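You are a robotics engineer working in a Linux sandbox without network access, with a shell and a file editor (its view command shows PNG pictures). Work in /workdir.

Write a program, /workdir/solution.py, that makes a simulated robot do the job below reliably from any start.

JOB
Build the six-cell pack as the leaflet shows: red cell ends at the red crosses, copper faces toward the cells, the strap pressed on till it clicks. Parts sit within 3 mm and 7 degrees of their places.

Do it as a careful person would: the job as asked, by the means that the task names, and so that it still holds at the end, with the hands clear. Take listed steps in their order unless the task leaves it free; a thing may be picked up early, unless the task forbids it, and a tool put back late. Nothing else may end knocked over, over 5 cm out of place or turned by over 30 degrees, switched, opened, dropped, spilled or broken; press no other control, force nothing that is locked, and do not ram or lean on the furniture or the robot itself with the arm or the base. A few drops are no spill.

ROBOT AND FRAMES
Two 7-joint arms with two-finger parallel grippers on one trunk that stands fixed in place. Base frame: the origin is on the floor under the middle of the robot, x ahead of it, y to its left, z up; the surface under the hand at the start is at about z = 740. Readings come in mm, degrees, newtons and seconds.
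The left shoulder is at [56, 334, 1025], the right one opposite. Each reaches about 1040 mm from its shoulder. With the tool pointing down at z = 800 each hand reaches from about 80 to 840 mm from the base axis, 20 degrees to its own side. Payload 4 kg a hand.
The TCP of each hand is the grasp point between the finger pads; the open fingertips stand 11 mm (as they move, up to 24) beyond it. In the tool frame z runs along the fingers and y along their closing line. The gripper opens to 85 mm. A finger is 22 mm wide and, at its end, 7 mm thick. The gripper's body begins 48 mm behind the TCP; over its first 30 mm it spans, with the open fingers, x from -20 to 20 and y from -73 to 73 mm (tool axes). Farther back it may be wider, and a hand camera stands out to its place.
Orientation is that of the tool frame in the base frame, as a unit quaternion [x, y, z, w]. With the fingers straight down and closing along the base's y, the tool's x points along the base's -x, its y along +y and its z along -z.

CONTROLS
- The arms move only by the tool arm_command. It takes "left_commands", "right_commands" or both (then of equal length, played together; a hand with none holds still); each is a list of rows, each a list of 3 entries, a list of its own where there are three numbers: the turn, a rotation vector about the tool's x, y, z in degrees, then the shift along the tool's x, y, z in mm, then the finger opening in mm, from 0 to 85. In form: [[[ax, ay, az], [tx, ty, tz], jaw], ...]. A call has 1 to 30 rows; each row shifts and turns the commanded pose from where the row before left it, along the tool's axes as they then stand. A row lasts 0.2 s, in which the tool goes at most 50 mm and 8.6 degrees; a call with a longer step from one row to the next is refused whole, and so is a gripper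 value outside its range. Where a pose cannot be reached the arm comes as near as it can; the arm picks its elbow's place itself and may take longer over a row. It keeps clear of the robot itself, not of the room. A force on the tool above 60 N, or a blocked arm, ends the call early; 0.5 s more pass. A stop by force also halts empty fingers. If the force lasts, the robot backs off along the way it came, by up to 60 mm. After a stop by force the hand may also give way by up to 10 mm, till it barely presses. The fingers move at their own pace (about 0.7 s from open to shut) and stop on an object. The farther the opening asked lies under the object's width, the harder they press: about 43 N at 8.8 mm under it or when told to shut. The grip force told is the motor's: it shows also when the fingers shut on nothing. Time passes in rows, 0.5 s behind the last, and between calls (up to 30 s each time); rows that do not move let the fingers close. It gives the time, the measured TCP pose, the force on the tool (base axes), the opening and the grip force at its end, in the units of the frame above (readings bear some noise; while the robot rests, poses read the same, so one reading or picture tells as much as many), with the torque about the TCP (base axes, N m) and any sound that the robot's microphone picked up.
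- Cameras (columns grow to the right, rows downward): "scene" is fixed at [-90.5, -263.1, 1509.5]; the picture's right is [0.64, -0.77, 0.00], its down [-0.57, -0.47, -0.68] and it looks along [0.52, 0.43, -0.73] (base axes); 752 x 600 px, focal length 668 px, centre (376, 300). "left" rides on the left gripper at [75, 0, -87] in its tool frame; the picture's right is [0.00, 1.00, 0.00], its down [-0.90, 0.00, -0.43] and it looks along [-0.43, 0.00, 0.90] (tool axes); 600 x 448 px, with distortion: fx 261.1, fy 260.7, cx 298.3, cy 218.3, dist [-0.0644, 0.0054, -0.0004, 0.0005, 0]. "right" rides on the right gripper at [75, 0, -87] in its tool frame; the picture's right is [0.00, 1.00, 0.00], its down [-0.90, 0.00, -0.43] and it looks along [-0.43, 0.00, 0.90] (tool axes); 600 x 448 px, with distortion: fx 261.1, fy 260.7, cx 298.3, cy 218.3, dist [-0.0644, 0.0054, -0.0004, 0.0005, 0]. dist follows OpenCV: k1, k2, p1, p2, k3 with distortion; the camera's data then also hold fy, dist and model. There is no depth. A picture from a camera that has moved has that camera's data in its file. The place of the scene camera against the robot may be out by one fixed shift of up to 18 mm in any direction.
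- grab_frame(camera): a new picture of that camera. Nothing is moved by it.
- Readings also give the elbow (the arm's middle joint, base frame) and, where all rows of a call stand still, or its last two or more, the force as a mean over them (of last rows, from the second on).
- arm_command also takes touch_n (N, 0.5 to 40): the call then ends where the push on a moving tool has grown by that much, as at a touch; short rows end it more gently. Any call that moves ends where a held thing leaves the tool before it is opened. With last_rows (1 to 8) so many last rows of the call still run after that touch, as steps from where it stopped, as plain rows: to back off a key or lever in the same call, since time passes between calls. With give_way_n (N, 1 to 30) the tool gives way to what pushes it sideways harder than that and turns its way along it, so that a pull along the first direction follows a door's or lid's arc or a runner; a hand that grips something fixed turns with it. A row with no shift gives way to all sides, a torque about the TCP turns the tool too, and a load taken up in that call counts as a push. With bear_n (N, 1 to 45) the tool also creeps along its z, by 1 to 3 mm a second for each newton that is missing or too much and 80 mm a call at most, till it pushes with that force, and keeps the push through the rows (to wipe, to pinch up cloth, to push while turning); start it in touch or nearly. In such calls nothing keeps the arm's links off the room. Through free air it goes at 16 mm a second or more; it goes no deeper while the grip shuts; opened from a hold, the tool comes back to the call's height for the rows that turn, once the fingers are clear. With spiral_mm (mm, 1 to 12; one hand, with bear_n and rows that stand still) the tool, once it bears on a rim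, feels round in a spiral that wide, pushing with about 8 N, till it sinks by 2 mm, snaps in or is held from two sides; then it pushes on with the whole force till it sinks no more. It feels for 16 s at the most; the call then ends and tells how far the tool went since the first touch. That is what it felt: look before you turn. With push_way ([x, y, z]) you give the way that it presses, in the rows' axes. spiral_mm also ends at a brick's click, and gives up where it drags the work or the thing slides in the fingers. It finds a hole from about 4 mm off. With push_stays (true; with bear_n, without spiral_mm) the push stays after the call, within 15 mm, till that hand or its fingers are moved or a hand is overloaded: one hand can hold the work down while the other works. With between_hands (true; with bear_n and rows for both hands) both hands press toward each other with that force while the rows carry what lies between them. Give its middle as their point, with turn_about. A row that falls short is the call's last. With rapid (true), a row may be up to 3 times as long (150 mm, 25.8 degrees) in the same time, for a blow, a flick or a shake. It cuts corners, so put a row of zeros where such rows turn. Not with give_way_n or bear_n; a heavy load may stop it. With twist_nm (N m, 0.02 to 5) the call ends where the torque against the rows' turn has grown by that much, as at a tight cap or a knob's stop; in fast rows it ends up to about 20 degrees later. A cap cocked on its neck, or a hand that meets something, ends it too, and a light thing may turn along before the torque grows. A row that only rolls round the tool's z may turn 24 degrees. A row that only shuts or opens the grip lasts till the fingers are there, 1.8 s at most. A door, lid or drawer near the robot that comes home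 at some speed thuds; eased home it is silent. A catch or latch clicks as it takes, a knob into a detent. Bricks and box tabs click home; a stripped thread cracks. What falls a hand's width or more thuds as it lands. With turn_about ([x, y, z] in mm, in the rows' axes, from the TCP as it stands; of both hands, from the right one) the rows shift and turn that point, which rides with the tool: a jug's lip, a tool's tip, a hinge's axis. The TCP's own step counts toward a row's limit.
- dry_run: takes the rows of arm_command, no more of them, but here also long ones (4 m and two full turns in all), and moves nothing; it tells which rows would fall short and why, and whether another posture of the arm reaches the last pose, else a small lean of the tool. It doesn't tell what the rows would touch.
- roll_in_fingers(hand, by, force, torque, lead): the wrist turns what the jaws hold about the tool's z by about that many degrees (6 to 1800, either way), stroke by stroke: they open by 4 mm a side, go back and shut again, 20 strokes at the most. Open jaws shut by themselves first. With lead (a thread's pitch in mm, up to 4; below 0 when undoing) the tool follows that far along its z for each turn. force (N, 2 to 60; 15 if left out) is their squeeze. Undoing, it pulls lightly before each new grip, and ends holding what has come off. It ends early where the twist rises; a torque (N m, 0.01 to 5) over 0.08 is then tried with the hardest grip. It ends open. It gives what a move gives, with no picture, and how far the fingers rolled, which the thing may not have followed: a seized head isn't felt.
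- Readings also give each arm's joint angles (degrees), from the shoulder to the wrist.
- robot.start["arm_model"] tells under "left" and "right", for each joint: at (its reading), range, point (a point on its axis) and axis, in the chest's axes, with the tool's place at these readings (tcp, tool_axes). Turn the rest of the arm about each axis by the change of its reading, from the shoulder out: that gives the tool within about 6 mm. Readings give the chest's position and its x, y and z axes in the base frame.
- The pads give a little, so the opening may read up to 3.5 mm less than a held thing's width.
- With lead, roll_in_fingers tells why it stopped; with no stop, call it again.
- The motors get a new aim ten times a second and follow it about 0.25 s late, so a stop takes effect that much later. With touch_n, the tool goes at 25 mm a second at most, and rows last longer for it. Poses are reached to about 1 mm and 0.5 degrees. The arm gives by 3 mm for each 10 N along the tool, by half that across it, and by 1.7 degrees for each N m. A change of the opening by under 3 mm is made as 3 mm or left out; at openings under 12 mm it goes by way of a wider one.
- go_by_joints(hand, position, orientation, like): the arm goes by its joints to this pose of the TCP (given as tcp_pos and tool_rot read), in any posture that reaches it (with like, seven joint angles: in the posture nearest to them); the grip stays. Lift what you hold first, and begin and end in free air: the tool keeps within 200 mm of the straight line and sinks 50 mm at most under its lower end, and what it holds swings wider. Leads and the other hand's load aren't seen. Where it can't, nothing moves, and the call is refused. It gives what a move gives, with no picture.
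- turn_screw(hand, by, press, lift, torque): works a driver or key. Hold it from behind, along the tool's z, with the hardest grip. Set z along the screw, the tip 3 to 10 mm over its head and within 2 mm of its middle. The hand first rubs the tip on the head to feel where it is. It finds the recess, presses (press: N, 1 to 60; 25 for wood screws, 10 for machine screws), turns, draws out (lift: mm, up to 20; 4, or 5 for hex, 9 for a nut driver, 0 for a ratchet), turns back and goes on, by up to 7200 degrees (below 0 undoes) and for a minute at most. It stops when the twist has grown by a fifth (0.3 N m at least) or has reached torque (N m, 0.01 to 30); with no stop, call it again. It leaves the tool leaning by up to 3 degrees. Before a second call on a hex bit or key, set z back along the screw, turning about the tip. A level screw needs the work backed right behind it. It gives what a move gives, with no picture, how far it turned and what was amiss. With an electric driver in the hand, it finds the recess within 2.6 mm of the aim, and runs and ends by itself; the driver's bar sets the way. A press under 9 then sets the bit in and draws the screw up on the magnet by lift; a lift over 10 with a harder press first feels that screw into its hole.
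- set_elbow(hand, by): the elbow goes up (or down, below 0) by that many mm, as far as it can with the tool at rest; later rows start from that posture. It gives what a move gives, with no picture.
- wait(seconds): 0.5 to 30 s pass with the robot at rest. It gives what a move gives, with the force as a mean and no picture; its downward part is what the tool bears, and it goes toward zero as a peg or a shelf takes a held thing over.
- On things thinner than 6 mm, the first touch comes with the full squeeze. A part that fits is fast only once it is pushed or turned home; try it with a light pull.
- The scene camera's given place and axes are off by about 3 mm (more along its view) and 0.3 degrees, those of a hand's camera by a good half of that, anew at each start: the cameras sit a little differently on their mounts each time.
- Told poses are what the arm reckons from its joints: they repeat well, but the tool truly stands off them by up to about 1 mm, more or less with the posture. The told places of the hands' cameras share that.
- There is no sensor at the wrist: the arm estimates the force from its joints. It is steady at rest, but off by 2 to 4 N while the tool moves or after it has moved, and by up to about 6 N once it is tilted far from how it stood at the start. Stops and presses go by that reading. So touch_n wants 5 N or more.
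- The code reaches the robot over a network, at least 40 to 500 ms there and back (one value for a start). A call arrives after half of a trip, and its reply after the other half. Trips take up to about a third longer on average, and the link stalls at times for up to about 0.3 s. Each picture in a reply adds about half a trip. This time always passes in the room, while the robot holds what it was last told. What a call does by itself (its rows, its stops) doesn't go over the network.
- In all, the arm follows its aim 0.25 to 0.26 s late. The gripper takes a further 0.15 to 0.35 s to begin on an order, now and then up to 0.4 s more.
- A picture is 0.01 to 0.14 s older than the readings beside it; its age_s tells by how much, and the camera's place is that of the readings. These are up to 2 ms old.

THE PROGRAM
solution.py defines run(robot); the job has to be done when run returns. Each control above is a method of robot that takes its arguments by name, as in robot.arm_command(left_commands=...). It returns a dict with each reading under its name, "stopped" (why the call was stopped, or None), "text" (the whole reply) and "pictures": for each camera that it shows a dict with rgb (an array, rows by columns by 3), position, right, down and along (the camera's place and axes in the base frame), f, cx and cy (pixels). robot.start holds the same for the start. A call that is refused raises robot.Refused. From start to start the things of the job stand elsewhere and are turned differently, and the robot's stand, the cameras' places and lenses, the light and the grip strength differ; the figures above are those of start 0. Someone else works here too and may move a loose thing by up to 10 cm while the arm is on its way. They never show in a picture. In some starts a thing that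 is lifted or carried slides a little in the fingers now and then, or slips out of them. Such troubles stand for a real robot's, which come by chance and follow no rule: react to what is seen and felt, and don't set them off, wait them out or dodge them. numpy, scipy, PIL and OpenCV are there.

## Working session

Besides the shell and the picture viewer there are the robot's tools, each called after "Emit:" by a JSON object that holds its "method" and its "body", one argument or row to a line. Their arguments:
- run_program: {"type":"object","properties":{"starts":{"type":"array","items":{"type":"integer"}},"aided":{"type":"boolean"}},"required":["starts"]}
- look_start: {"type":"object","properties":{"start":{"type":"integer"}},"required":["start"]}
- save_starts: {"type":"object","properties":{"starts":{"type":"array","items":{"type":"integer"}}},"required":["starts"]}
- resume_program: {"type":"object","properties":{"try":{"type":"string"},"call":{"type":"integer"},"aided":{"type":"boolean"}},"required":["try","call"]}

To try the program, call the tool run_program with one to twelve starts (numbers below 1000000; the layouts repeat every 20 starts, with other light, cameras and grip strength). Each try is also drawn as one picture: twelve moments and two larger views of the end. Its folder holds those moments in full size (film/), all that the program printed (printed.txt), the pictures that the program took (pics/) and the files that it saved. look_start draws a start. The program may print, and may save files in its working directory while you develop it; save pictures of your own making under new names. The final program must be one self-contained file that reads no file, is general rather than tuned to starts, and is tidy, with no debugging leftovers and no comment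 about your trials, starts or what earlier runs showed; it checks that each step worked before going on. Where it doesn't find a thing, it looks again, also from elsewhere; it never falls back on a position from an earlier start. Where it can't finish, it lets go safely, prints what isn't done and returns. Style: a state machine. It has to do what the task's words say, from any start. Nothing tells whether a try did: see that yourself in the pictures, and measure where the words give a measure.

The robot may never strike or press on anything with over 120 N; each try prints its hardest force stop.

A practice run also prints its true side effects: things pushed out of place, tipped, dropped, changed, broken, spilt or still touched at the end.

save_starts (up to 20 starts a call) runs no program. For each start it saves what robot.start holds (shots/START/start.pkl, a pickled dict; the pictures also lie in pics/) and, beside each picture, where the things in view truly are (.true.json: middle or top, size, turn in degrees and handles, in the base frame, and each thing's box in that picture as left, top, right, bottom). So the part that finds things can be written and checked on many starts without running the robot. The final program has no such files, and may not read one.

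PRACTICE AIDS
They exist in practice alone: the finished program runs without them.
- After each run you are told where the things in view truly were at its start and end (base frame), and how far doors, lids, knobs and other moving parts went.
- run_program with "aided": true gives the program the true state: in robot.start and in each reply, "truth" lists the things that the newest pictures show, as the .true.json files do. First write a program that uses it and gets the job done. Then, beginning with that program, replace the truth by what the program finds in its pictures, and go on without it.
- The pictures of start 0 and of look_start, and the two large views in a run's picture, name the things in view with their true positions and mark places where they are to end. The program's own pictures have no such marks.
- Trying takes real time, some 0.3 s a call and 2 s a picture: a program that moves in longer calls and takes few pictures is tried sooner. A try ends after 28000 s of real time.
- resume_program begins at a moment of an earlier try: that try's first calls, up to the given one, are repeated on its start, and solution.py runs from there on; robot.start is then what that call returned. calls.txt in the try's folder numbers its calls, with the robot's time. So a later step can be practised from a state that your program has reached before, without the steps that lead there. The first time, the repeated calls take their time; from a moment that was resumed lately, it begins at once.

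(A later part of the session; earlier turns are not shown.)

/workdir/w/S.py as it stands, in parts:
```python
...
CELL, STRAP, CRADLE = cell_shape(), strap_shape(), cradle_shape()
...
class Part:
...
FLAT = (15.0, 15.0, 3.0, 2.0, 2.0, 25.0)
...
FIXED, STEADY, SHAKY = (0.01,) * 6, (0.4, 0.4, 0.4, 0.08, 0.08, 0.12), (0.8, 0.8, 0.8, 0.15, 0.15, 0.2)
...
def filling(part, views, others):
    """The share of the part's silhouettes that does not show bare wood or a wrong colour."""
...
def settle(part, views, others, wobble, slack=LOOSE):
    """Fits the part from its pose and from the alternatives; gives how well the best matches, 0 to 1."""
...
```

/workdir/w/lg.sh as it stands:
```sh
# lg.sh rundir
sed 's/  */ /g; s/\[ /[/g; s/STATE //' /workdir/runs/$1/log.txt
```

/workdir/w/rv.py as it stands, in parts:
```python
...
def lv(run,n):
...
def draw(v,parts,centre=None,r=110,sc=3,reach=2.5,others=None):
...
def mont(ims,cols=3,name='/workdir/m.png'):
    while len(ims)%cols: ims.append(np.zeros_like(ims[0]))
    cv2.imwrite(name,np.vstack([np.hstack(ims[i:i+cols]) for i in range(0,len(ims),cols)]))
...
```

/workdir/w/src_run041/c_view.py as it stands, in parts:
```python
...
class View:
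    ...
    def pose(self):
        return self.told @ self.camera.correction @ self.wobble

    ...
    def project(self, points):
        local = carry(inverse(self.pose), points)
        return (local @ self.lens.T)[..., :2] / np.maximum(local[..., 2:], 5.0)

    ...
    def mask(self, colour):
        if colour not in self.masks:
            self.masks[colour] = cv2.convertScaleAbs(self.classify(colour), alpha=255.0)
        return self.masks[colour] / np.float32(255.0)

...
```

```bash
cd /workdir; bash w/lg.sh 042_start901 | grep -B22 -A22 "fell short" | cut -c1-200
```

```text
[333.0] choose
[333.0] move cell [383.38 115.72 759.59] tilt 1 right grip 0 cost 3 seat 3
[333.0] examine
[342.1] view 39 right [454. 136. 862.] yaw -90 q 40 52 29
[342.1] truth n cell 384 115 759 y-90 t10;
[346.0] view 40 right [384. 100. 837.] yaw -90 q 40 45 24
[346.0] truth n cell 384 115 759 y-90 t10;
[346.0] settle cell 0.92 sense 1.38 at [382.8 114.8 758.5] d [-0.6 -0.9 -1.1] [0. 3.3 -1.3] tilt 3.8
[346.0] grasp
[352.8] feel off [0.4 0.2 -0.2] Fz 2 w 58.1
[358.1] aim
[362.1] view 41 right [511. -25. 808.] yaw -90 q 21 49 40
[362.1] truth cradle 512 -12 759 y-90 t0; n cell 512 -25 789 y-89 t10;
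[362.1] held cell True first 0.87 34 best 0.87 of 1 at [511.3 -25.4 788.6] dtool [0.2 0. 1.9] [0. -0. -0.1]
[362.1] fit cradle 1 0.95 204 at [511.8 -11.4 759.1] d [0.2 0.2 0.3] [-0. 0. -0.1]
[364.1] insert
[364.1] stopped: touch [] w 42.9 F [1.8, -1.8, 2.1]
[370.0] feel off [0.1 0. 5.6] Fz 2 w 42.9
[377.0] stopped: touch [] w 42.9 F [0.5, 1.6, 1.7]
[380.1] feel off [1.5 -0.7 5.6] Fz 1 w 42.9
[388.6] feel off [0.7 -0.5 5.6] Fz 12 w 42.9
[388.6] aim
[391.0] TROUBLE aim the right hand fell short
[391.0] recover
[392.8] put_back
[394.5] set_down
[403.1] view 42 right [517. -324. 806.] yaw -240 q 10 38 -48
[403.1] truth n cell 517 -325 784 y120 t9;
[403.1] held cell True first 1.00 41 best 1.00 of 1 at [517.5 -324.2 783.9] dtool [0.2 -0.2 2.5] [-0. -0. 0.]
[405.3] stopped: touch [] w 42.9 F [1.8, -0.4, 0.9]
[409.7] feel off [-0. -0.3 6.2] Fz 1 w 42.9
[415.5] choose
[415.5] move cell [517. -324. 751.5] tilt 0 right grip 0 cost 1 seat 3
[415.5] examine
[419.3] view 43 right [466. -376. 854.] yaw -240 q 5 28 -42
[419.3] truth n cell 516 -323 752 y120 t21;
[423.2] view 44 right [510. -311. 829.] yaw -240 q 13 35 -51
[423.2] truth n cell 516 -323 752 y120 t21;
[423.2] settle cell 0.84 sense 1.38 at [516.4 -321.8 751. ] d [-0.6 2.2 -0.5] [3.1 -5.7 -2.6] tilt 6.5
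[423.2] grasp
[430.2] feel off [-0.4 -0.2 -0.9] Fz 1 w 58.1
[435.5] aim
[444.2] view 45 right [512. -24. 808.] yaw -90 q 21 49 40
[444.2] truth cradle 512 -12 759 y-90 t0; n cell 512 -25 790 y-89 t22;
[444.2] held cell True first 0.92 35 best 0.92 of 1 at [511.7 -24.6 790.6] dtool [-0.1 0. -0.2] [-0. -0. 0.]
```

```bash
cd /workdir; bash w/lg.sh 042_start913 | grep -A110 "DROPPED black" | grep -v "view\|truth cradle [0-9 -]* y-90 t0;$" | cut -c1-220
```

```text
[1386.1] DROPPED black terminal [13. 25. 0.] -22
[1387.2] recover
[1390.5] search
[1399.8] fit cradle 3 0.90 486 at [514.6 -14.1 759. ] d [0.4 -0.1 -0. ] [0. -0. -0.1]
[1399.8] sits 11 False 0.00 0 fill 9.00 sense 9.00 off [0.4 -0.1 -0. 0. -0. -0.1]
[1399.8] find black terminal [('0.44', [503, -85, 772])]
[1399.8] choose
[1399.8] move black terminal [502.87 -85.22 772.38] tilt 92 right grip 70 cost 534 STOP [314. -227. 751.5] up 0.0
[1399.8] examine
[1409.4] truth cradle 513 -13 759 y-90 t0; rminal 501 -86 773 y14 t96;
[1412.4] truth cradle 513 -13 759 y-90 t0; rminal 501 -86 773 y14 t96;
[1415.4] truth cradle 513 -13 759 y-90 t0; rminal 501 -86 773 y14 t96;
[1415.4] settle black terminal 0.21 sense -0.14 at [504.1 -84. 770.9] d [1.3 1.2 -1.5] [2.6 -178.8 -5.8] tilt 91.9
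[1415.4] search
[1427.5] fit cradle 3 0.90 485 at [514.5 -13.8 758.7] d [-0.1 0.3 -0.3] [-0. -0. 0.]
[1427.5] sits 11 False 0.00 0 fill 9.00 sense 9.00 off [-0.1 0.3 -0.3 -0. -0. 0. ]
[1427.5] find black terminal [('0.47', [489, -85, 765]), ('0.43', [497, -100, 753]), ('0.38', [502, -86, 772])]
[1427.5] survey
[1484.3] find_cradle
[1484.3] find cradle [('0.69', [513, -14, 759])]
[1484.3] find cradle [('0.69', [513, -14, 759]), ('0.32', [164, -502, 761])]
[1484.3] locate
[1484.3] find strap [('1.00', [264, 4, 750])]
[1484.3] find red terminal [('0.98', [537, -297, 759]), ('0.56', [545, 347, 772]), ('0.46', [394, 355, 750]), ('0.42', [576, 348, 777]), ('0.39', [389, 288, 762])]
[1484.3] find black terminal [('0.49', [321, 366, 767])]
[1484.3] find black terminal [('0.49', [321, 366, 767]), ('0.38', [320, 361, 769])]
[1484.3] loose [('str', [264, 4, 750]), ('red', [537, -297, 759]), ('bla', [321, 366, 767])] pack [513.46 -13.75 740. -0.03 0.04 -0.2 ]
[1484.3] choose
[1484.3] move black terminal [320.57 366.03 767.37] tilt 19 left grip 22 cost 94 STOP [298.87 -150.5 740. ] up 1.0
[1484.3] examine
[1525.6] truth rminal 501 -86 773 y14 t96;
[1529.5] truth rminal 501 -86 773 y14 t96;
[1529.5] settle black terminal 0.00 sense 0.00 at [317.5 364.1 768. ] d [-3. -1.9 0.6] [9. -0.9 -7.8] tilt 10.8
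[1529.5] search
[1543.2] truth
[1556.0] truth
[1568.1] truth
[1568.1] find black terminal [('0.62', [320, 364, 769]), ('0.52', [449, 352, 760])]
[1568.1] survey
[1620.1] find_cradle
[1620.1] find cradle [('0.72', [513, -13, 760]), ('0.33', [164, -505, 761])]
[1620.1] find cradle [('0.72', [513, -13, 760]), ('0.39', [706, -337, 763]), ('0.33', [693, 12, 761]), ('0.33', [164, -505, 761])]
[1620.1] locate
[1620.1] find strap [('1.00', [264, 4, 750])]
[1620.1] find red terminal [('0.95', [537, -297, 759]), ('0.50', [390, 289, 760]), ('0.47', [565, 347, 772]), ('0.45', [532, 348, 775]), ('0.40', [394, 355, 748]), ('0.32', [474, 349, 752])]
[1620.1] find black terminal [('0.48', [321, 368, 767])]
[1620.1] find black terminal [('0.57', [320, 358, 768]), ('0.48', [321, 368, 767]), ('0.45', [501, -86, 773]), ('0.41', [498, -101, 752]), ('0.40', [320, 378, 767])]
[1620.1] loose [('str', [264, 4, 750]), ('red', [537, -297, 759])] pack [513.31 -13.35 740. -0.03 0.04 -0.08]
[1620.1] choose
[1620.1] inspect
[1668.1] fit cradle 4 0.85 800 at [513.9 -14.4 759.2] d [0.6 -1.1 0.2] [0. -0. -0.3]
[1668.1] sits 11 False 0.00 0 fill 9.00 sense 9.00 off [0.6 -1.1 0.2 0. -0. -0.3]
[1668.1] sits 0 True 0.78 110 fill 0.98 sense 1.79 off [0.1 0.4 -0.5 0. -0.2 -0.2]
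[1668.1] sits 1 True 0.76 31 fill 0.98 sense 1.84 off [-0.7 -0.1 -0.2 -0. 0. -0.2]
[1668.1] sits 2 True 0.47 36 fill 0.97 sense 1.88 off [0.6 -0.4 -0.3 0. -0.1 1. ]
```

```bash
cd /workdir/w; bash lg.sh 042_start913 | grep -A28 "DROPPED black" | grep view; cat > t43.py <<'E'
from rv import *
import sys
run=sys.argv[1]; ns=list(map(int,sys.argv[2].split(',')))
vs=[lv(run,n) for n in ns]; v=vs[-1]
part=v.part; pack=Part(CRADLE,v.d['pack']); others=[pack]+[Part(s.shape,pack.pose@s.pose) for s in v.filled]
p=replace(part); print(settle(p,vs,others,STEADY,FLAT), p.centre, filling(p,vs,others))
ims=[draw(w,[p],p.centre,50,5,others=others) for w in vs]
for w in vs:
    m=w.mask('black terminal'); c=w.project(np.array([p.centre]))[0].astype(int)
    crop=cv2.getRectSubPix((m*255).astype(np.uint8),(100,100),tuple(map(float,c)))
    ims.append(cv2.cvtColor(cv2.resize(crop,(500,500)),cv2.COLOR_GRAY2BGR))
mont(ims,3)
E
n=$(bash lg.sh 042_start913 | grep -A28 "DROPPED black" | grep view | sed -n 4,6p | awk '{print $3}' | paste -sd,); python t43.py 042_start913 $n; sed -n 1,165p ../src/c_view.py | grep -n "black\|dark" 
```

```text
[1393.3] view 146 right [489. -141. 910.] yaw -0 q -1 35 135
[1396.7] view 147 right [489. 28. 910.] yaw -0 q 21 45 122
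[1399.8] view 148 right [429. -57. 910.] yaw -0 q 11 34 122
[1409.4] view 149 right [432. -75. 880.] yaw -86 q 40 38 35
[1412.4] view 150 right [497. -5. 860.] yaw -86 q 41 51 38
[1415.4] view 151 right [505. -105. 854.] yaw -86 q 33 44 43
[1421.1] view 152 right [493. -170. 910.] yaw -0 q -6 35 137
[1424.5] view 153 right [493. 0. 910.] yaw -0 q 17 44 123
[1427.5] view 154 right [433. -86. 910.] yaw 0 q 6 33 124
0.20838534832000732 [504.13582699 -84.03811298 770.91546809] 0.980184
32:    "dark": lambda bright, warm, golden:
36:        * ramp(cv2.dilate(COLOURS["dark"](bright, warm, golden), DISC), 0.1, 0.6)
38:    "black": lambda bright, warm, golden:
49:          "red terminal": ("red", "copper"), "black terminal": ("dark", "glint", "copper"),
50:          "pack": ("grey", "green", "red", "yellow", "copper", "black")}
135:        hand |= near & ndimage.binary_dilation(self.mask("black") > 0.5) & self.beside_hand(hand)
```

View /workdir/m.png

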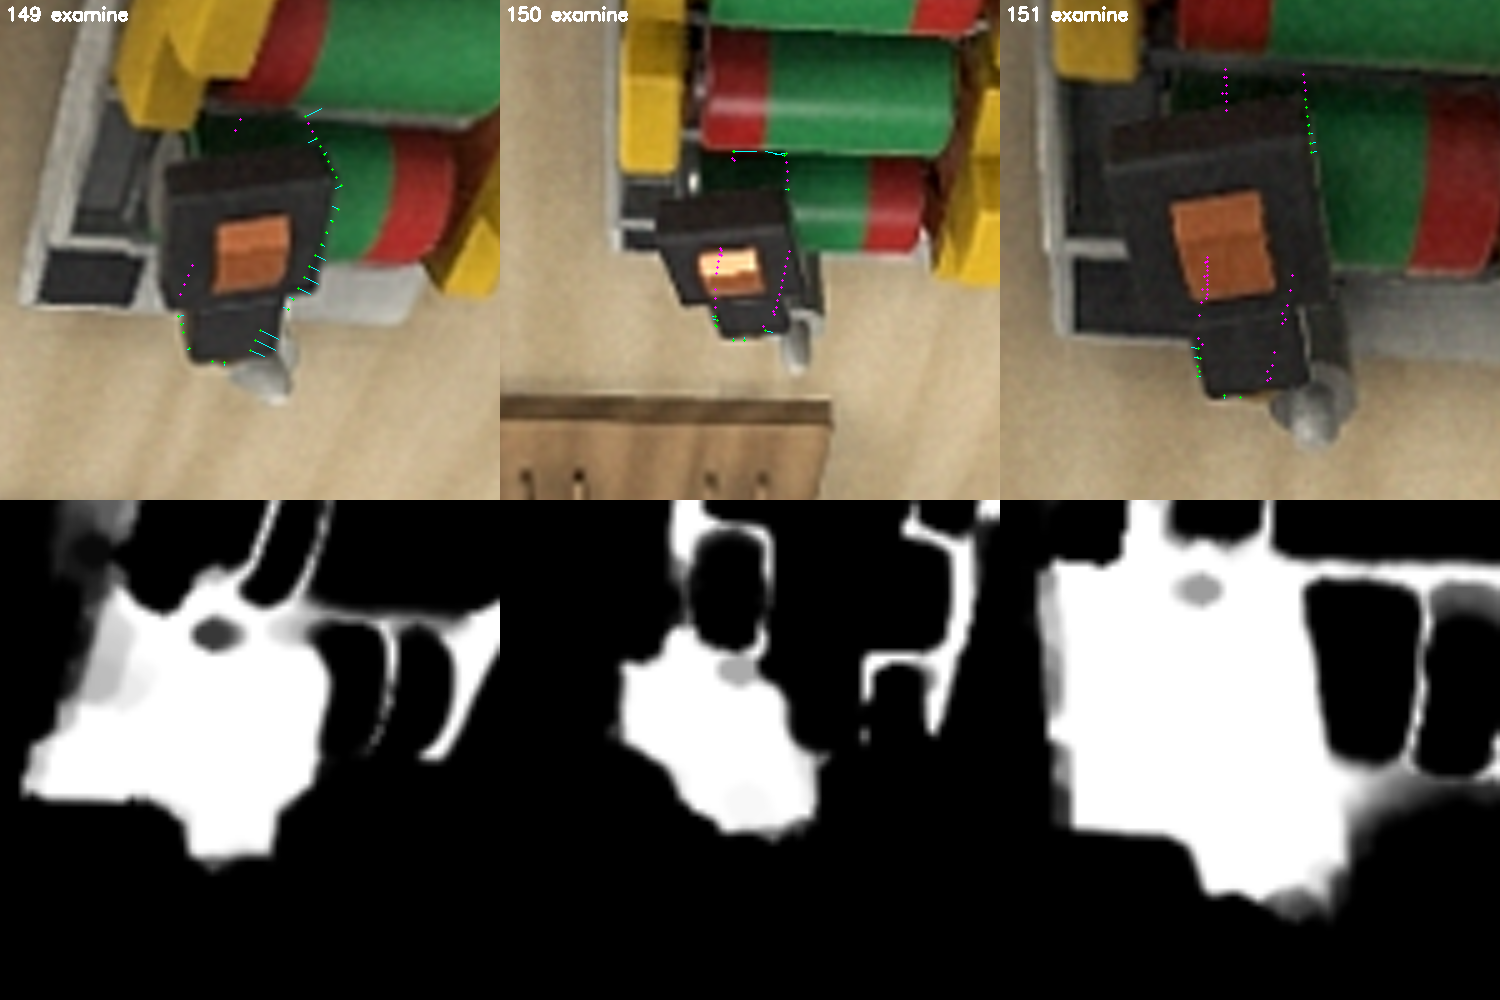

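```bash
cd /workdir; bash build.sh; python w/lint.py; sed -n 30,87p src/a_geom.py; cat src/c_view.py src/d_fit.py; grep -n -i "start [0-9]\|run [0-9]\|trial\b.*#\|#.*trial\|truth\|pickle\|open(\|TODO\|debug" solution.py
```

```text
undefined {}
attr? {}
unused []
long [] lines 2112

def turn(x=0.0, y=0.0, z=0.0):
    """The pose of a rotation vector."""
    pose = np.eye(4)
    pose[:3, :3] = cv2.Rodrigues(np.radians([float(x), float(y), float(z)]))[0]
    return pose


def inverse(pose):
    back = np.eye(4)
    back[:3, :3] = pose[:3, :3].T
    back[:3, 3] = -pose[:3, 3] @ pose[:3, :3]
    return back


def carry(pose, points):
    return np.asarray(points, float) @ pose[:3, :3].T + pose[:3, 3]


def rotation_vector(pose):
    sines = np.array([pose[2, 1] - pose[1, 2], pose[0, 2] - pose[2, 0], pose[1, 0] - pose[0, 1]]) / 2
    angle = math.atan2(np.linalg.norm(sines), (np.trace(pose[:3, :3]) - 1) / 2)
    if angle > 3.0:
        return np.degrees(Rotation.from_matrix(pose[:3, :3]).as_rotvec())
    return np.degrees(sines) / np.sinc(angle / math.pi)


def twist_of(pose):
    return np.concatenate([pose[:3, 3], rotation_vector(pose)])


def nudge(step):
    """The pose of a shift (first three numbers) and a turn (last three)."""
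    return shift(*step[:3]) @ turn(*step[3:])


def heading(vector):
    return math.degrees(math.atan2(vector[1], vector[0]))


def unit(vectors):
    vectors = np.asarray(vectors, float)
    return vectors / np.maximum(np.linalg.norm(vectors, axis=-1, keepdims=True), 1e-9)


def angle_between(a, b):
    return math.degrees(math.acos(np.clip(np.dot(a, b), -1.0, 1.0)))


def fingers_down(x, y, z, yaw=0.0):
    """A tool pose; at yaw 0 the jaws close along y and the camera is on the robot's side."""
    return shift(x, y, z) @ turn(z=yaw) @ np.diag([-1.0, 1.0, -1.0, 1.0])


def at_height(pose, z):
    return shift(z=z - pose[2, 3]) @ pose


# ---------------------------------------------------------------- pictures

def ramp(values, zero, one):
    return np.clip((values - zero) / (one - zero), 0.0, 1.0)


def pick(image, pixels):
    """Interpolated values of an image at an array of (column, row) places."""
    flat = pixels.reshape(-1, 2).astype(np.float32)
    padded = np.vstack([flat, np.zeros((-len(flat) % 512 or 512, 2), np.float32)]).reshape(-1, 512, 2)
    values = cv2.remap(image, padded, None, cv2.INTER_LINEAR).reshape(-1, *image.shape[2:])
    return values[:len(flat)].reshape(pixels.shape[:-1] + image.shape[2:])


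# Soft masks from the brightness against the table's, red over green (warm) and green over blue (golden).
COLOURS = {
    "yellow": lambda bright, warm, golden:
        ramp(golden, 0.30, 0.42) * ramp(warm, 0.40, 0.32) * ramp(warm, -0.02, 0.04),
    "copper": lambda bright, warm, golden:
        ramp(warm, 0.30, 0.38) * ramp(golden, 0.12, 0.19) * ramp(bright, 0.2, 0.35),
    "coppery": lambda bright, warm, golden:
        ramp(warm, 0.22, 0.34) * ramp(golden, 0.08, 0.17) * ramp(warm - golden, -0.18, -0.02),
    "brass": lambda bright, warm, golden:
        ramp(warm, 0.06, 0.14) * ramp(golden, 0.15, 0.23) * ramp(bright, 0.2, 0.35),
    "red": lambda bright, warm, golden:
        ramp(warm - golden, 0.17, 0.33) * ramp(golden, 0.22, 0.14) * ramp(bright, 0.15, 0.25),
    "cross": lambda bright, warm, golden: ramp(warm - golden, 0.03, 0.3),
    "minus": lambda bright, warm, golden: ramp(cv2.GaussianBlur(bright, (0, 0), 5.0) / bright, 1.0, 1.6),
    "green": lambda bright, warm, golden: ramp(-warm, 0.08, 0.24) * ramp(golden, 0.0, 0.1),
    "blue": lambda bright, warm, golden:
        ramp(-warm - golden, 0.06, 0.26) * ramp(-golden, 0.0, 0.1) * ramp(bright, 0.15, 0.25),
    "dark": lambda bright, warm, golden:
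        ramp(bright + 0.3 * ramp(warm, 0.13, 0.22), 0.66, 0.34) * ramp(warm, -0.35, -0.15),
    "glint": lambda bright, warm, golden:
        np.maximum(ramp(cv2.morphologyEx(bright, cv2.MORPH_TOPHAT, DISC), 0.08, 0.2), ramp(golden, 0.25, 0.31))
        * ramp(cv2.dilate(COLOURS["dark"](bright, warm, golden), DISC), 0.1, 0.6)
        * ramp(warm, -0.22, -0.1) * ramp(warm - golden, 0.3, 0.18),
    "black": lambda bright, warm, golden:
        ramp(bright, 0.62, 0.36) * ramp(np.abs(warm) + np.abs(golden), 0.36, 0.24),
    "grey": lambda bright, warm, golden:
        ramp(np.abs(warm) + np.abs(golden), 0.22, 0.14) * ramp(bright, 0.25, 0.4),
    "wood": lambda bright, warm, golden:
        ramp(warm + golden, 0.13, 0.2) * ramp(warm, -0.03, -0.01) * ramp(warm, 0.42, 0.35)
        * ramp(golden, 0.05, 0.1) * ramp(golden, 0.38, 0.31) * ramp(bright, 0.25, 0.38),
    "paper": lambda bright, warm, golden: ramp(np.abs(warm) + np.abs(golden), 0.25, 0.17) * ramp(bright, 0.5, 0.7),
    "brown": lambda bright, warm, golden: ramp(warm, 0.13, 0.23),
}
BLENDS = {"cell": ("green", "red"), "link": ("yellow", "copper"), "ring": ("brass",),
          "red terminal": ("red", "copper"), "black terminal": ("dark", "glint", "copper"),
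          "pack": ("grey", "green", "red", "yellow", "copper", "black")}
DISC = cv2.getStructuringElement(cv2.MORPH_ELLIPSE, (7, 7))


class Camera:
    """What has been learnt about a hand's camera: its mounting error and its colour cast."""

    WOOD = np.array([1.0, 0.89, 0.70])

    def __init__(self):
        self.correction = np.eye(4)
        self.lever, self.casts = None, []

    def place(self, picture, tool):
        """The camera's pose, tied rigidly to the tool's, so that errors of the arm's readings cancel."""
        pose, axes = np.eye(4), [picture[axis] for axis in ("right", "down", "along")]
        pose[:3, :3] = Rotation.from_matrix(np.transpose(axes)).as_matrix()
        if self.lever is None:
            self.lever = (picture["position"] - tool[:3, 3]) @ pose[:3, :3]
        return shift(*tool[:3, 3]) @ pose @ shift(*self.lever)

    def balance(self, rgb):
        """The picture with the table's wood at its standard hue, and the wood's brightness in it.

        The near half of a picture shows mostly wood, so its middle hue tells the camera's cast.
        """
        near = rgb[:rgb.shape[0] // 2:3, ::3].reshape(-1, 3) + 0.5
        near = near[near[:, 0] > 40]
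        hues = near / near[:, :1]
        if len(self.casts) < 8 and len(near) > 300:
            usual = (np.abs(hues - np.median(hues, axis=0)) < (1, 0.05, 0.08)).all(axis=1) & (near.max(axis=1) < 245)
            if usual.sum() > 300:
                self.casts.append(np.median(hues[usual], axis=0))
        gains = self.WOOD / np.median(self.casts or [self.WOOD], axis=0)
        wood = near[(np.abs(hues * gains - self.WOOD) < (1, 0.09, 0.12)).all(axis=1), 0]
        return rgb * gains.astype(np.float32), np.median(wood) if len(wood) > 300 else 160.0


class View:
    """An undistorted picture with its camera's place and soft masks of the parts' colours."""

    BORDER = 24

    def __init__(self, camera, picture, tool, width):
        self.camera, self.tool, self.width = camera, tool, width
        self.told = camera.place(picture, tool)
        lens = np.array([[picture["f"], 0, picture["cx"]], [0, picture.get("fy", picture["f"]), picture["cy"]],
                         [0, 0, 1]], float)
        self.lens = lens + [[0, 0, self.BORDER], [0, 0, self.BORDER], [0, 0, 0]]
        rows, columns = picture["rgb"].shape[:2]
        self.size = (columns + 2 * self.BORDER, rows + 2 * self.BORDER)
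        u, v = cv2.initUndistortRectifyMap(lens, np.array(picture.get("dist", np.zeros(5)), float), None,
                                           self.lens, self.size, cv2.CV_32FC1)
        rgb, self.level = camera.balance(picture["rgb"].astype(np.float32))
        self.rgb = cv2.remap(rgb, u, v, cv2.INTER_CUBIC, borderMode=cv2.BORDER_REPLICATE)
        self.framed = (u > 1) & (v > 1) & (u < columns - 2) & (v < rows - 2)
        self.masks, self.wobble = {}, np.eye(4)
        red, green, blue = cv2.split(np.maximum(cv2.GaussianBlur(self.rgb, (0, 0), 0.7), 0.0))
        value = np.maximum(np.maximum(red, green), blue) + 4.0
        self.tints = value / np.float32(self.level), (red - green) / value, (green - blue) / value
        self.mask_hand()

    @property
    def pose(self):
        return self.told @ self.camera.correction @ self.wobble

    @property
    def eye(self):
        return self.pose[:3, 3]

    def project(self, points):
        local = carry(inverse(self.pose), points)
        return (local @ self.lens.T)[..., :2] / np.maximum(local[..., 2:], 5.0)

    def silhouette(self, solids, pose):
        image = np.zeros(self.size[::-1], np.uint8)
        for solid in solids:
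            fill_hull(image, self.project(carry(pose, solid.corners)))
        return image

    def mask_hand(self):
        """Sets the mask of the pixels that show the room: inside the frame and not the hand."""
        hand = self.silhouette(finger_solids(self.width), self.tool)
        near = cv2.dilate(hand, np.ones((19, 19), np.uint8)) > 0
        hand = cv2.dilate(hand, np.ones((3, 3), np.uint8)) > 0
        hand |= near & ndimage.binary_dilation(self.mask("black") > 0.5) & self.beside_hand(hand)
        self.clear = (self.framed & ~hand).astype(np.float32)

    def beside_hand(self, hand):
        """Pixels where the hand's true outline may reach: all but those at the fingertips."""
        tips = self.project(carry(self.tool, [(0, 0, fingertip(self.width) - 22.0)]))[0]
        return (np.arange(self.size[1]) > tips[1])[:, None] | (self.width > OPEN - 5)

    def mask(self, colour):
        if colour not in self.masks:
            self.masks[colour] = cv2.convertScaleAbs(self.classify(colour), alpha=255.0)
        return self.masks[colour] / np.float32(255.0)

    def classify(self, colour):
        if colour in BLENDS:
            blend = np.max([self.mask(name) for name in BLENDS[colour]], axis=0)
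            return cv2.morphologyEx(blend, cv2.MORPH_CLOSE, DISC)
        return COLOURS[colour](*self.tints)

    def onto_plane(self, image, z, corner, cell, size):
        """The image laid on a level grid: row i, column j lies at corner + cell * (i, j)."""
        grid = np.array([[0, cell, corner[0]], [cell, 0, corner[1]], [0, 0, z], [0, 0, 1]], float)
        homography = self.lens @ (inverse(self.pose) @ grid)[:3]
        return cv2.warpPerspective(image, homography, size[::-1], flags=cv2.INTER_LINEAR | cv2.WARP_INVERSE_MAP)


def fill_hull(image, pixels):
    hull = cv2.convexHull(np.round(np.clip(pixels, -4000, 4000) * 16).astype(np.int32))
    cv2.fillConvexPoly(image, hull, 1, cv2.LINE_8, 4)


# ---------------------------------------------------------------- fitting shapes to pictures

# How far a fit may take a part from its first guess: three shifts, three turns.
LOOSE = (15.0, 15.0, 3.0, 10.0, 10.0, 25.0)
FLAT = (15.0, 15.0, 3.0, 2.0, 2.0, 25.0)
PROPPED = (15.0, 15.0, 3.0, 1.5, 1.5, 10.0)
LEVEL = (15.0, 15.0, 1.0, 0.1, 0.1, 10.0)
MOUNT_SLACK = (2.2, 2.2, 2.8, 0.35, 0.2, 0.2)
EDGE_BIAS = 0.5                            # pixels by which all edges of a view may stand in or out
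# How far one view may truly stand off its told place.
FIXED, STEADY, SHAKY = (0.01,) * 6, (0.4, 0.4, 0.4, 0.08, 0.08, 0.12), (0.8, 0.8, 0.8, 0.15, 0.15, 0.2)


def neighbours(part, others, distance=90.0):
    return [other for other in others if other is not part and np.linalg.norm(other.centre - part.centre)
            < distance + other.shape.radius + part.shape.radius]


def beyond(points, eye):
    return eye + 3.0 * (points - eye)


def expected_edges(view, part, others):
    """The part's edge samples that should show: places in its frame, outward steps, colours."""
    shape, back = part.shape, inverse(part.pose)
    eye = carry(back, view.eye)
    flat = shape.normals.any(axis=1)
    rays = unit(shape.points - eye)
    across = np.cross(shape.tangents, rays)
    rim = np.flatnonzero(~flat & (np.linalg.norm(across, axis=1) > 0.25))
    marks = np.flatnonzero(flat & ((shape.normals * rays).sum(axis=1) < -0.3))
    index = np.r_[rim, rim, marks]
    outward = np.vstack([unit(across[rim]), -unit(across[rim]), shape.outward[marks]])
    points = shape.points[index] + shape.radii[index, None] * outward
    probes = np.where(flat[index, None], points + 0.3 * shape.normals[index], beyond(points + 0.7 * outward, eye))
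    shows = ~shape.hides(np.eye(4), probes, eye)
    shows &= ~(flat[index] & shape.hides(np.eye(4), probes + 1.2 * outward, eye))
    index, points, outward = index[shows], points[shows], outward[shows]
    placed = carry(part.pose, points + 1.2 * outward)
    shows = pick(view.clear, view.project(placed)) > 0.99
    for other in others:
        probes = [placed, carry(part.pose, points - 0.8 * outward)]
        if other.shape.colour == shape.colour:
            probes += [beyond(carry(part.pose, points + gap * outward), view.eye) for gap in (1.2, 3.5)]
        for probe in probes:
            shows &= ~other.shape.hides(other.pose, probe, view.eye)
    return points[shows], shape.tangents[index][shows], outward[shows], shape.colours[index][shows]


def measure_edges(view, part, others, reach):
    """Looks for each expected edge within reach pixels.

    Gives the samples' places in the part's frame, the edges' normals and places in the picture,
    which of them were found, and their colours.
    """
    points, tangents, outward, colours = expected_edges(view, part, others)
    pixels = view.project(carry(part.pose, points))
    along = unit(view.project(carry(part.pose, points + tangents)) - pixels)
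    normals = along[:, ::-1] * (1, -1)
    normals *= np.sign(((view.project(carry(part.pose, points + outward)) - pixels) * normals).sum(axis=1))[:, None]
    steps = np.arange(-reach - 2.0, reach + 2.1, 0.5)
    lines = pixels[:, None] + steps[None, :, None] * normals[:, None]
    profile = np.zeros(lines.shape[:2], np.float32)
    for colour in set(colours):
        profile[colours == colour] = pick(view.mask(colour), lines[colours == colour])
    drop = (profile[:, :-8] + profile[:, 1:-7] + profile[:, 2:-6]
            - profile[:, 6:-2] - profile[:, 7:-1] - profile[:, 8:]) / 3
    drop *= ndimage.minimum_filter1d(pick(view.clear, lines), 9, axis=1)[:, 4:-4]
    best = (ndimage.uniform_filter1d(drop, 3, axis=1) - 0.1 * np.abs(steps[4:-4]) / reach).argmax(axis=1)
    found = drop[np.arange(len(best)), best] > 0.35
    pixels = pixels + steps[4:-4][best, None] * normals
    steps = np.arange(-2.0, 2.1, 0.5)
    for _ in range(2):
        rgb = pick(view.rgb, pixels[:, None] + steps[None, :, None] * normals[:, None])
        contrast = rgb[:, 0] - rgb[:, -1]
        inside = np.einsum("nsc,nc->ns", rgb - rgb[:, -1:], contrast) / ((contrast ** 2).sum(axis=1)[:, None] + 1.0)
        pixels = pixels + np.clip(0.5 * np.clip(inside, -0.2, 1.2).sum(axis=1) - 2.25, -1, 1)[:, None] * normals
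    return points, normals, pixels, found & (np.linalg.norm(contrast, axis=1) > 10.0), colours


def edge_errors(view, placed, normals, pixels):
    """Pixel errors, their slopes by the points' places, and the error that counts as a match."""
    local = carry(inverse(view.pose), placed)
    depth = np.maximum(local[:, 2:], 5.0)
    errors = ((view.project(placed) - pixels) * normals).sum(axis=1)
    slopes = normals * np.diag(view.lens)[:2] / depth
    slopes = np.c_[slopes, -(slopes * local[:, :2] / depth).sum(axis=1)]
    return errors, slopes @ view.pose[:3, :3].T, 0.5 + 0.4 * view.lens[0, 0] / depth[:, 0]


def twist_slopes(frame, placed, slopes):
    slopes = slopes @ frame[:3, :3]
    return np.c_[slopes, np.radians(np.cross(carry(inverse(frame), placed), slopes))]


def fit(part, views, others=(), slack=LOOSE, axes=np.eye(4), wobble=FIXED, reaches=(7, 4, 2.5, 2.5), camera=None):
    """Moves the part onto its edges in the views; gives the share and number of edges that match.

    The slack is meant along the given axes. Each view's wobble is fitted along, and so is the
    mount of a camera that is given. In the share, no one colour's edges outweigh the others'.
    """
    others = neighbours(part, others)
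    moved = frame = shift(*(part.centre - axes[:3, 3])) @ axes
    first = nudge(twist_of(inverse(frame) @ part.pose))
    stiffness = np.diag(1.0 / np.r_[slack, MOUNT_SLACK, np.tile(wobble, len(views))] ** 2)
    for reach in reaches:
        edges = [measure_edges(view, part, others, reach) for view in views]
        for _ in range(3):
            offsets = [inverse(frame) @ moved, camera.correction if camera else np.eye(4)]
            matrix = stiffness.copy()
            pull = stiffness @ np.concatenate([twist_of(pose) for pose in offsets + [view.wobble for view in views]])
            matched, expected = Counter(), Counter()
            for index, (view, (points, normals, pixels, found, colours)) in enumerate(zip(views, edges), 2):
                placed = carry(part.pose, points)
                errors, slopes, allowed = edge_errors(view, placed, normals, pixels)
                rows = np.zeros((len(points), len(pull)))
                rows[:, :6] = twist_slopes(moved, placed, slopes)
                rows[:, 6 * index:6 * index + 6] = -twist_slopes(view.pose, placed, slopes)
                rows[:, 6:12] = rows[:, 6 * index:6 * index + 6] * (view.camera is camera)
                weights = 0.5 * found / (1.0 + (errors / (0.25 * reach * allowed)) ** 2) / allowed ** 2
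                common = weights / (weights.sum() + 1.0 / EDGE_BIAS ** 2)
                rows, errors = rows - common @ rows, errors - common @ errors
                matrix += rows.T @ (rows * weights[:, None])
                pull += rows.T @ (errors * weights)
                matched.update(colours[found & (np.abs(errors) < allowed)].tolist())
                expected.update(colours.tolist())
            steps = [nudge(step) for step in -np.linalg.solve(matrix, pull).reshape(-1, 6)]
            moved = moved @ steps[0]
            part.pose = moved @ first
            if camera:
                camera.correction = camera.correction @ steps[1]
            for view, step in zip(views, steps[2:]):
                view.wobble = view.wobble @ step
    say = {colour: min(count, 40 * len(views)) for colour, count in expected.items()}
    share = sum(say[colour] * matched[colour] / expected[colour] for colour in say) / max(sum(say.values()), 1)
    return share, sum(matched.values())


def copies(views):
    """Stand-ins for the views, so that a fit's wobble does not stay with them."""
    return [copy.copy(view) for view in views]


def sense(part, views, others=()):
    """Above 0 where the views show the part's telling patches on its one side and not on the other."""
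    shape, votes = part.shape, 0.0
    others = neighbours(part, others)
    for sign, pose in ((1, part.pose), (-1, part.pose @ turn(z=180))):
        spots, normals = carry(pose, shape.spots), shape.spot_normals @ pose[:3, :3].T
        for view in views:
            pixels = view.project(spots)
            weights = ramp((unit(view.eye - spots) * normals).sum(axis=1), 0.15, 0.5) * pick(view.clear, pixels)
            for other in others:
                weights *= ~other.shape.hides(other.pose, spots + 1.5 * normals, view.eye)
            nearness = 170.0 / np.linalg.norm(view.eye - part.centre)
            shown = pick(view.mask(shape.spot_colour), pixels)
            votes += sign * nearness ** 2 * np.mean(weights * (2.5 * shown - 1.0))
    return votes
```

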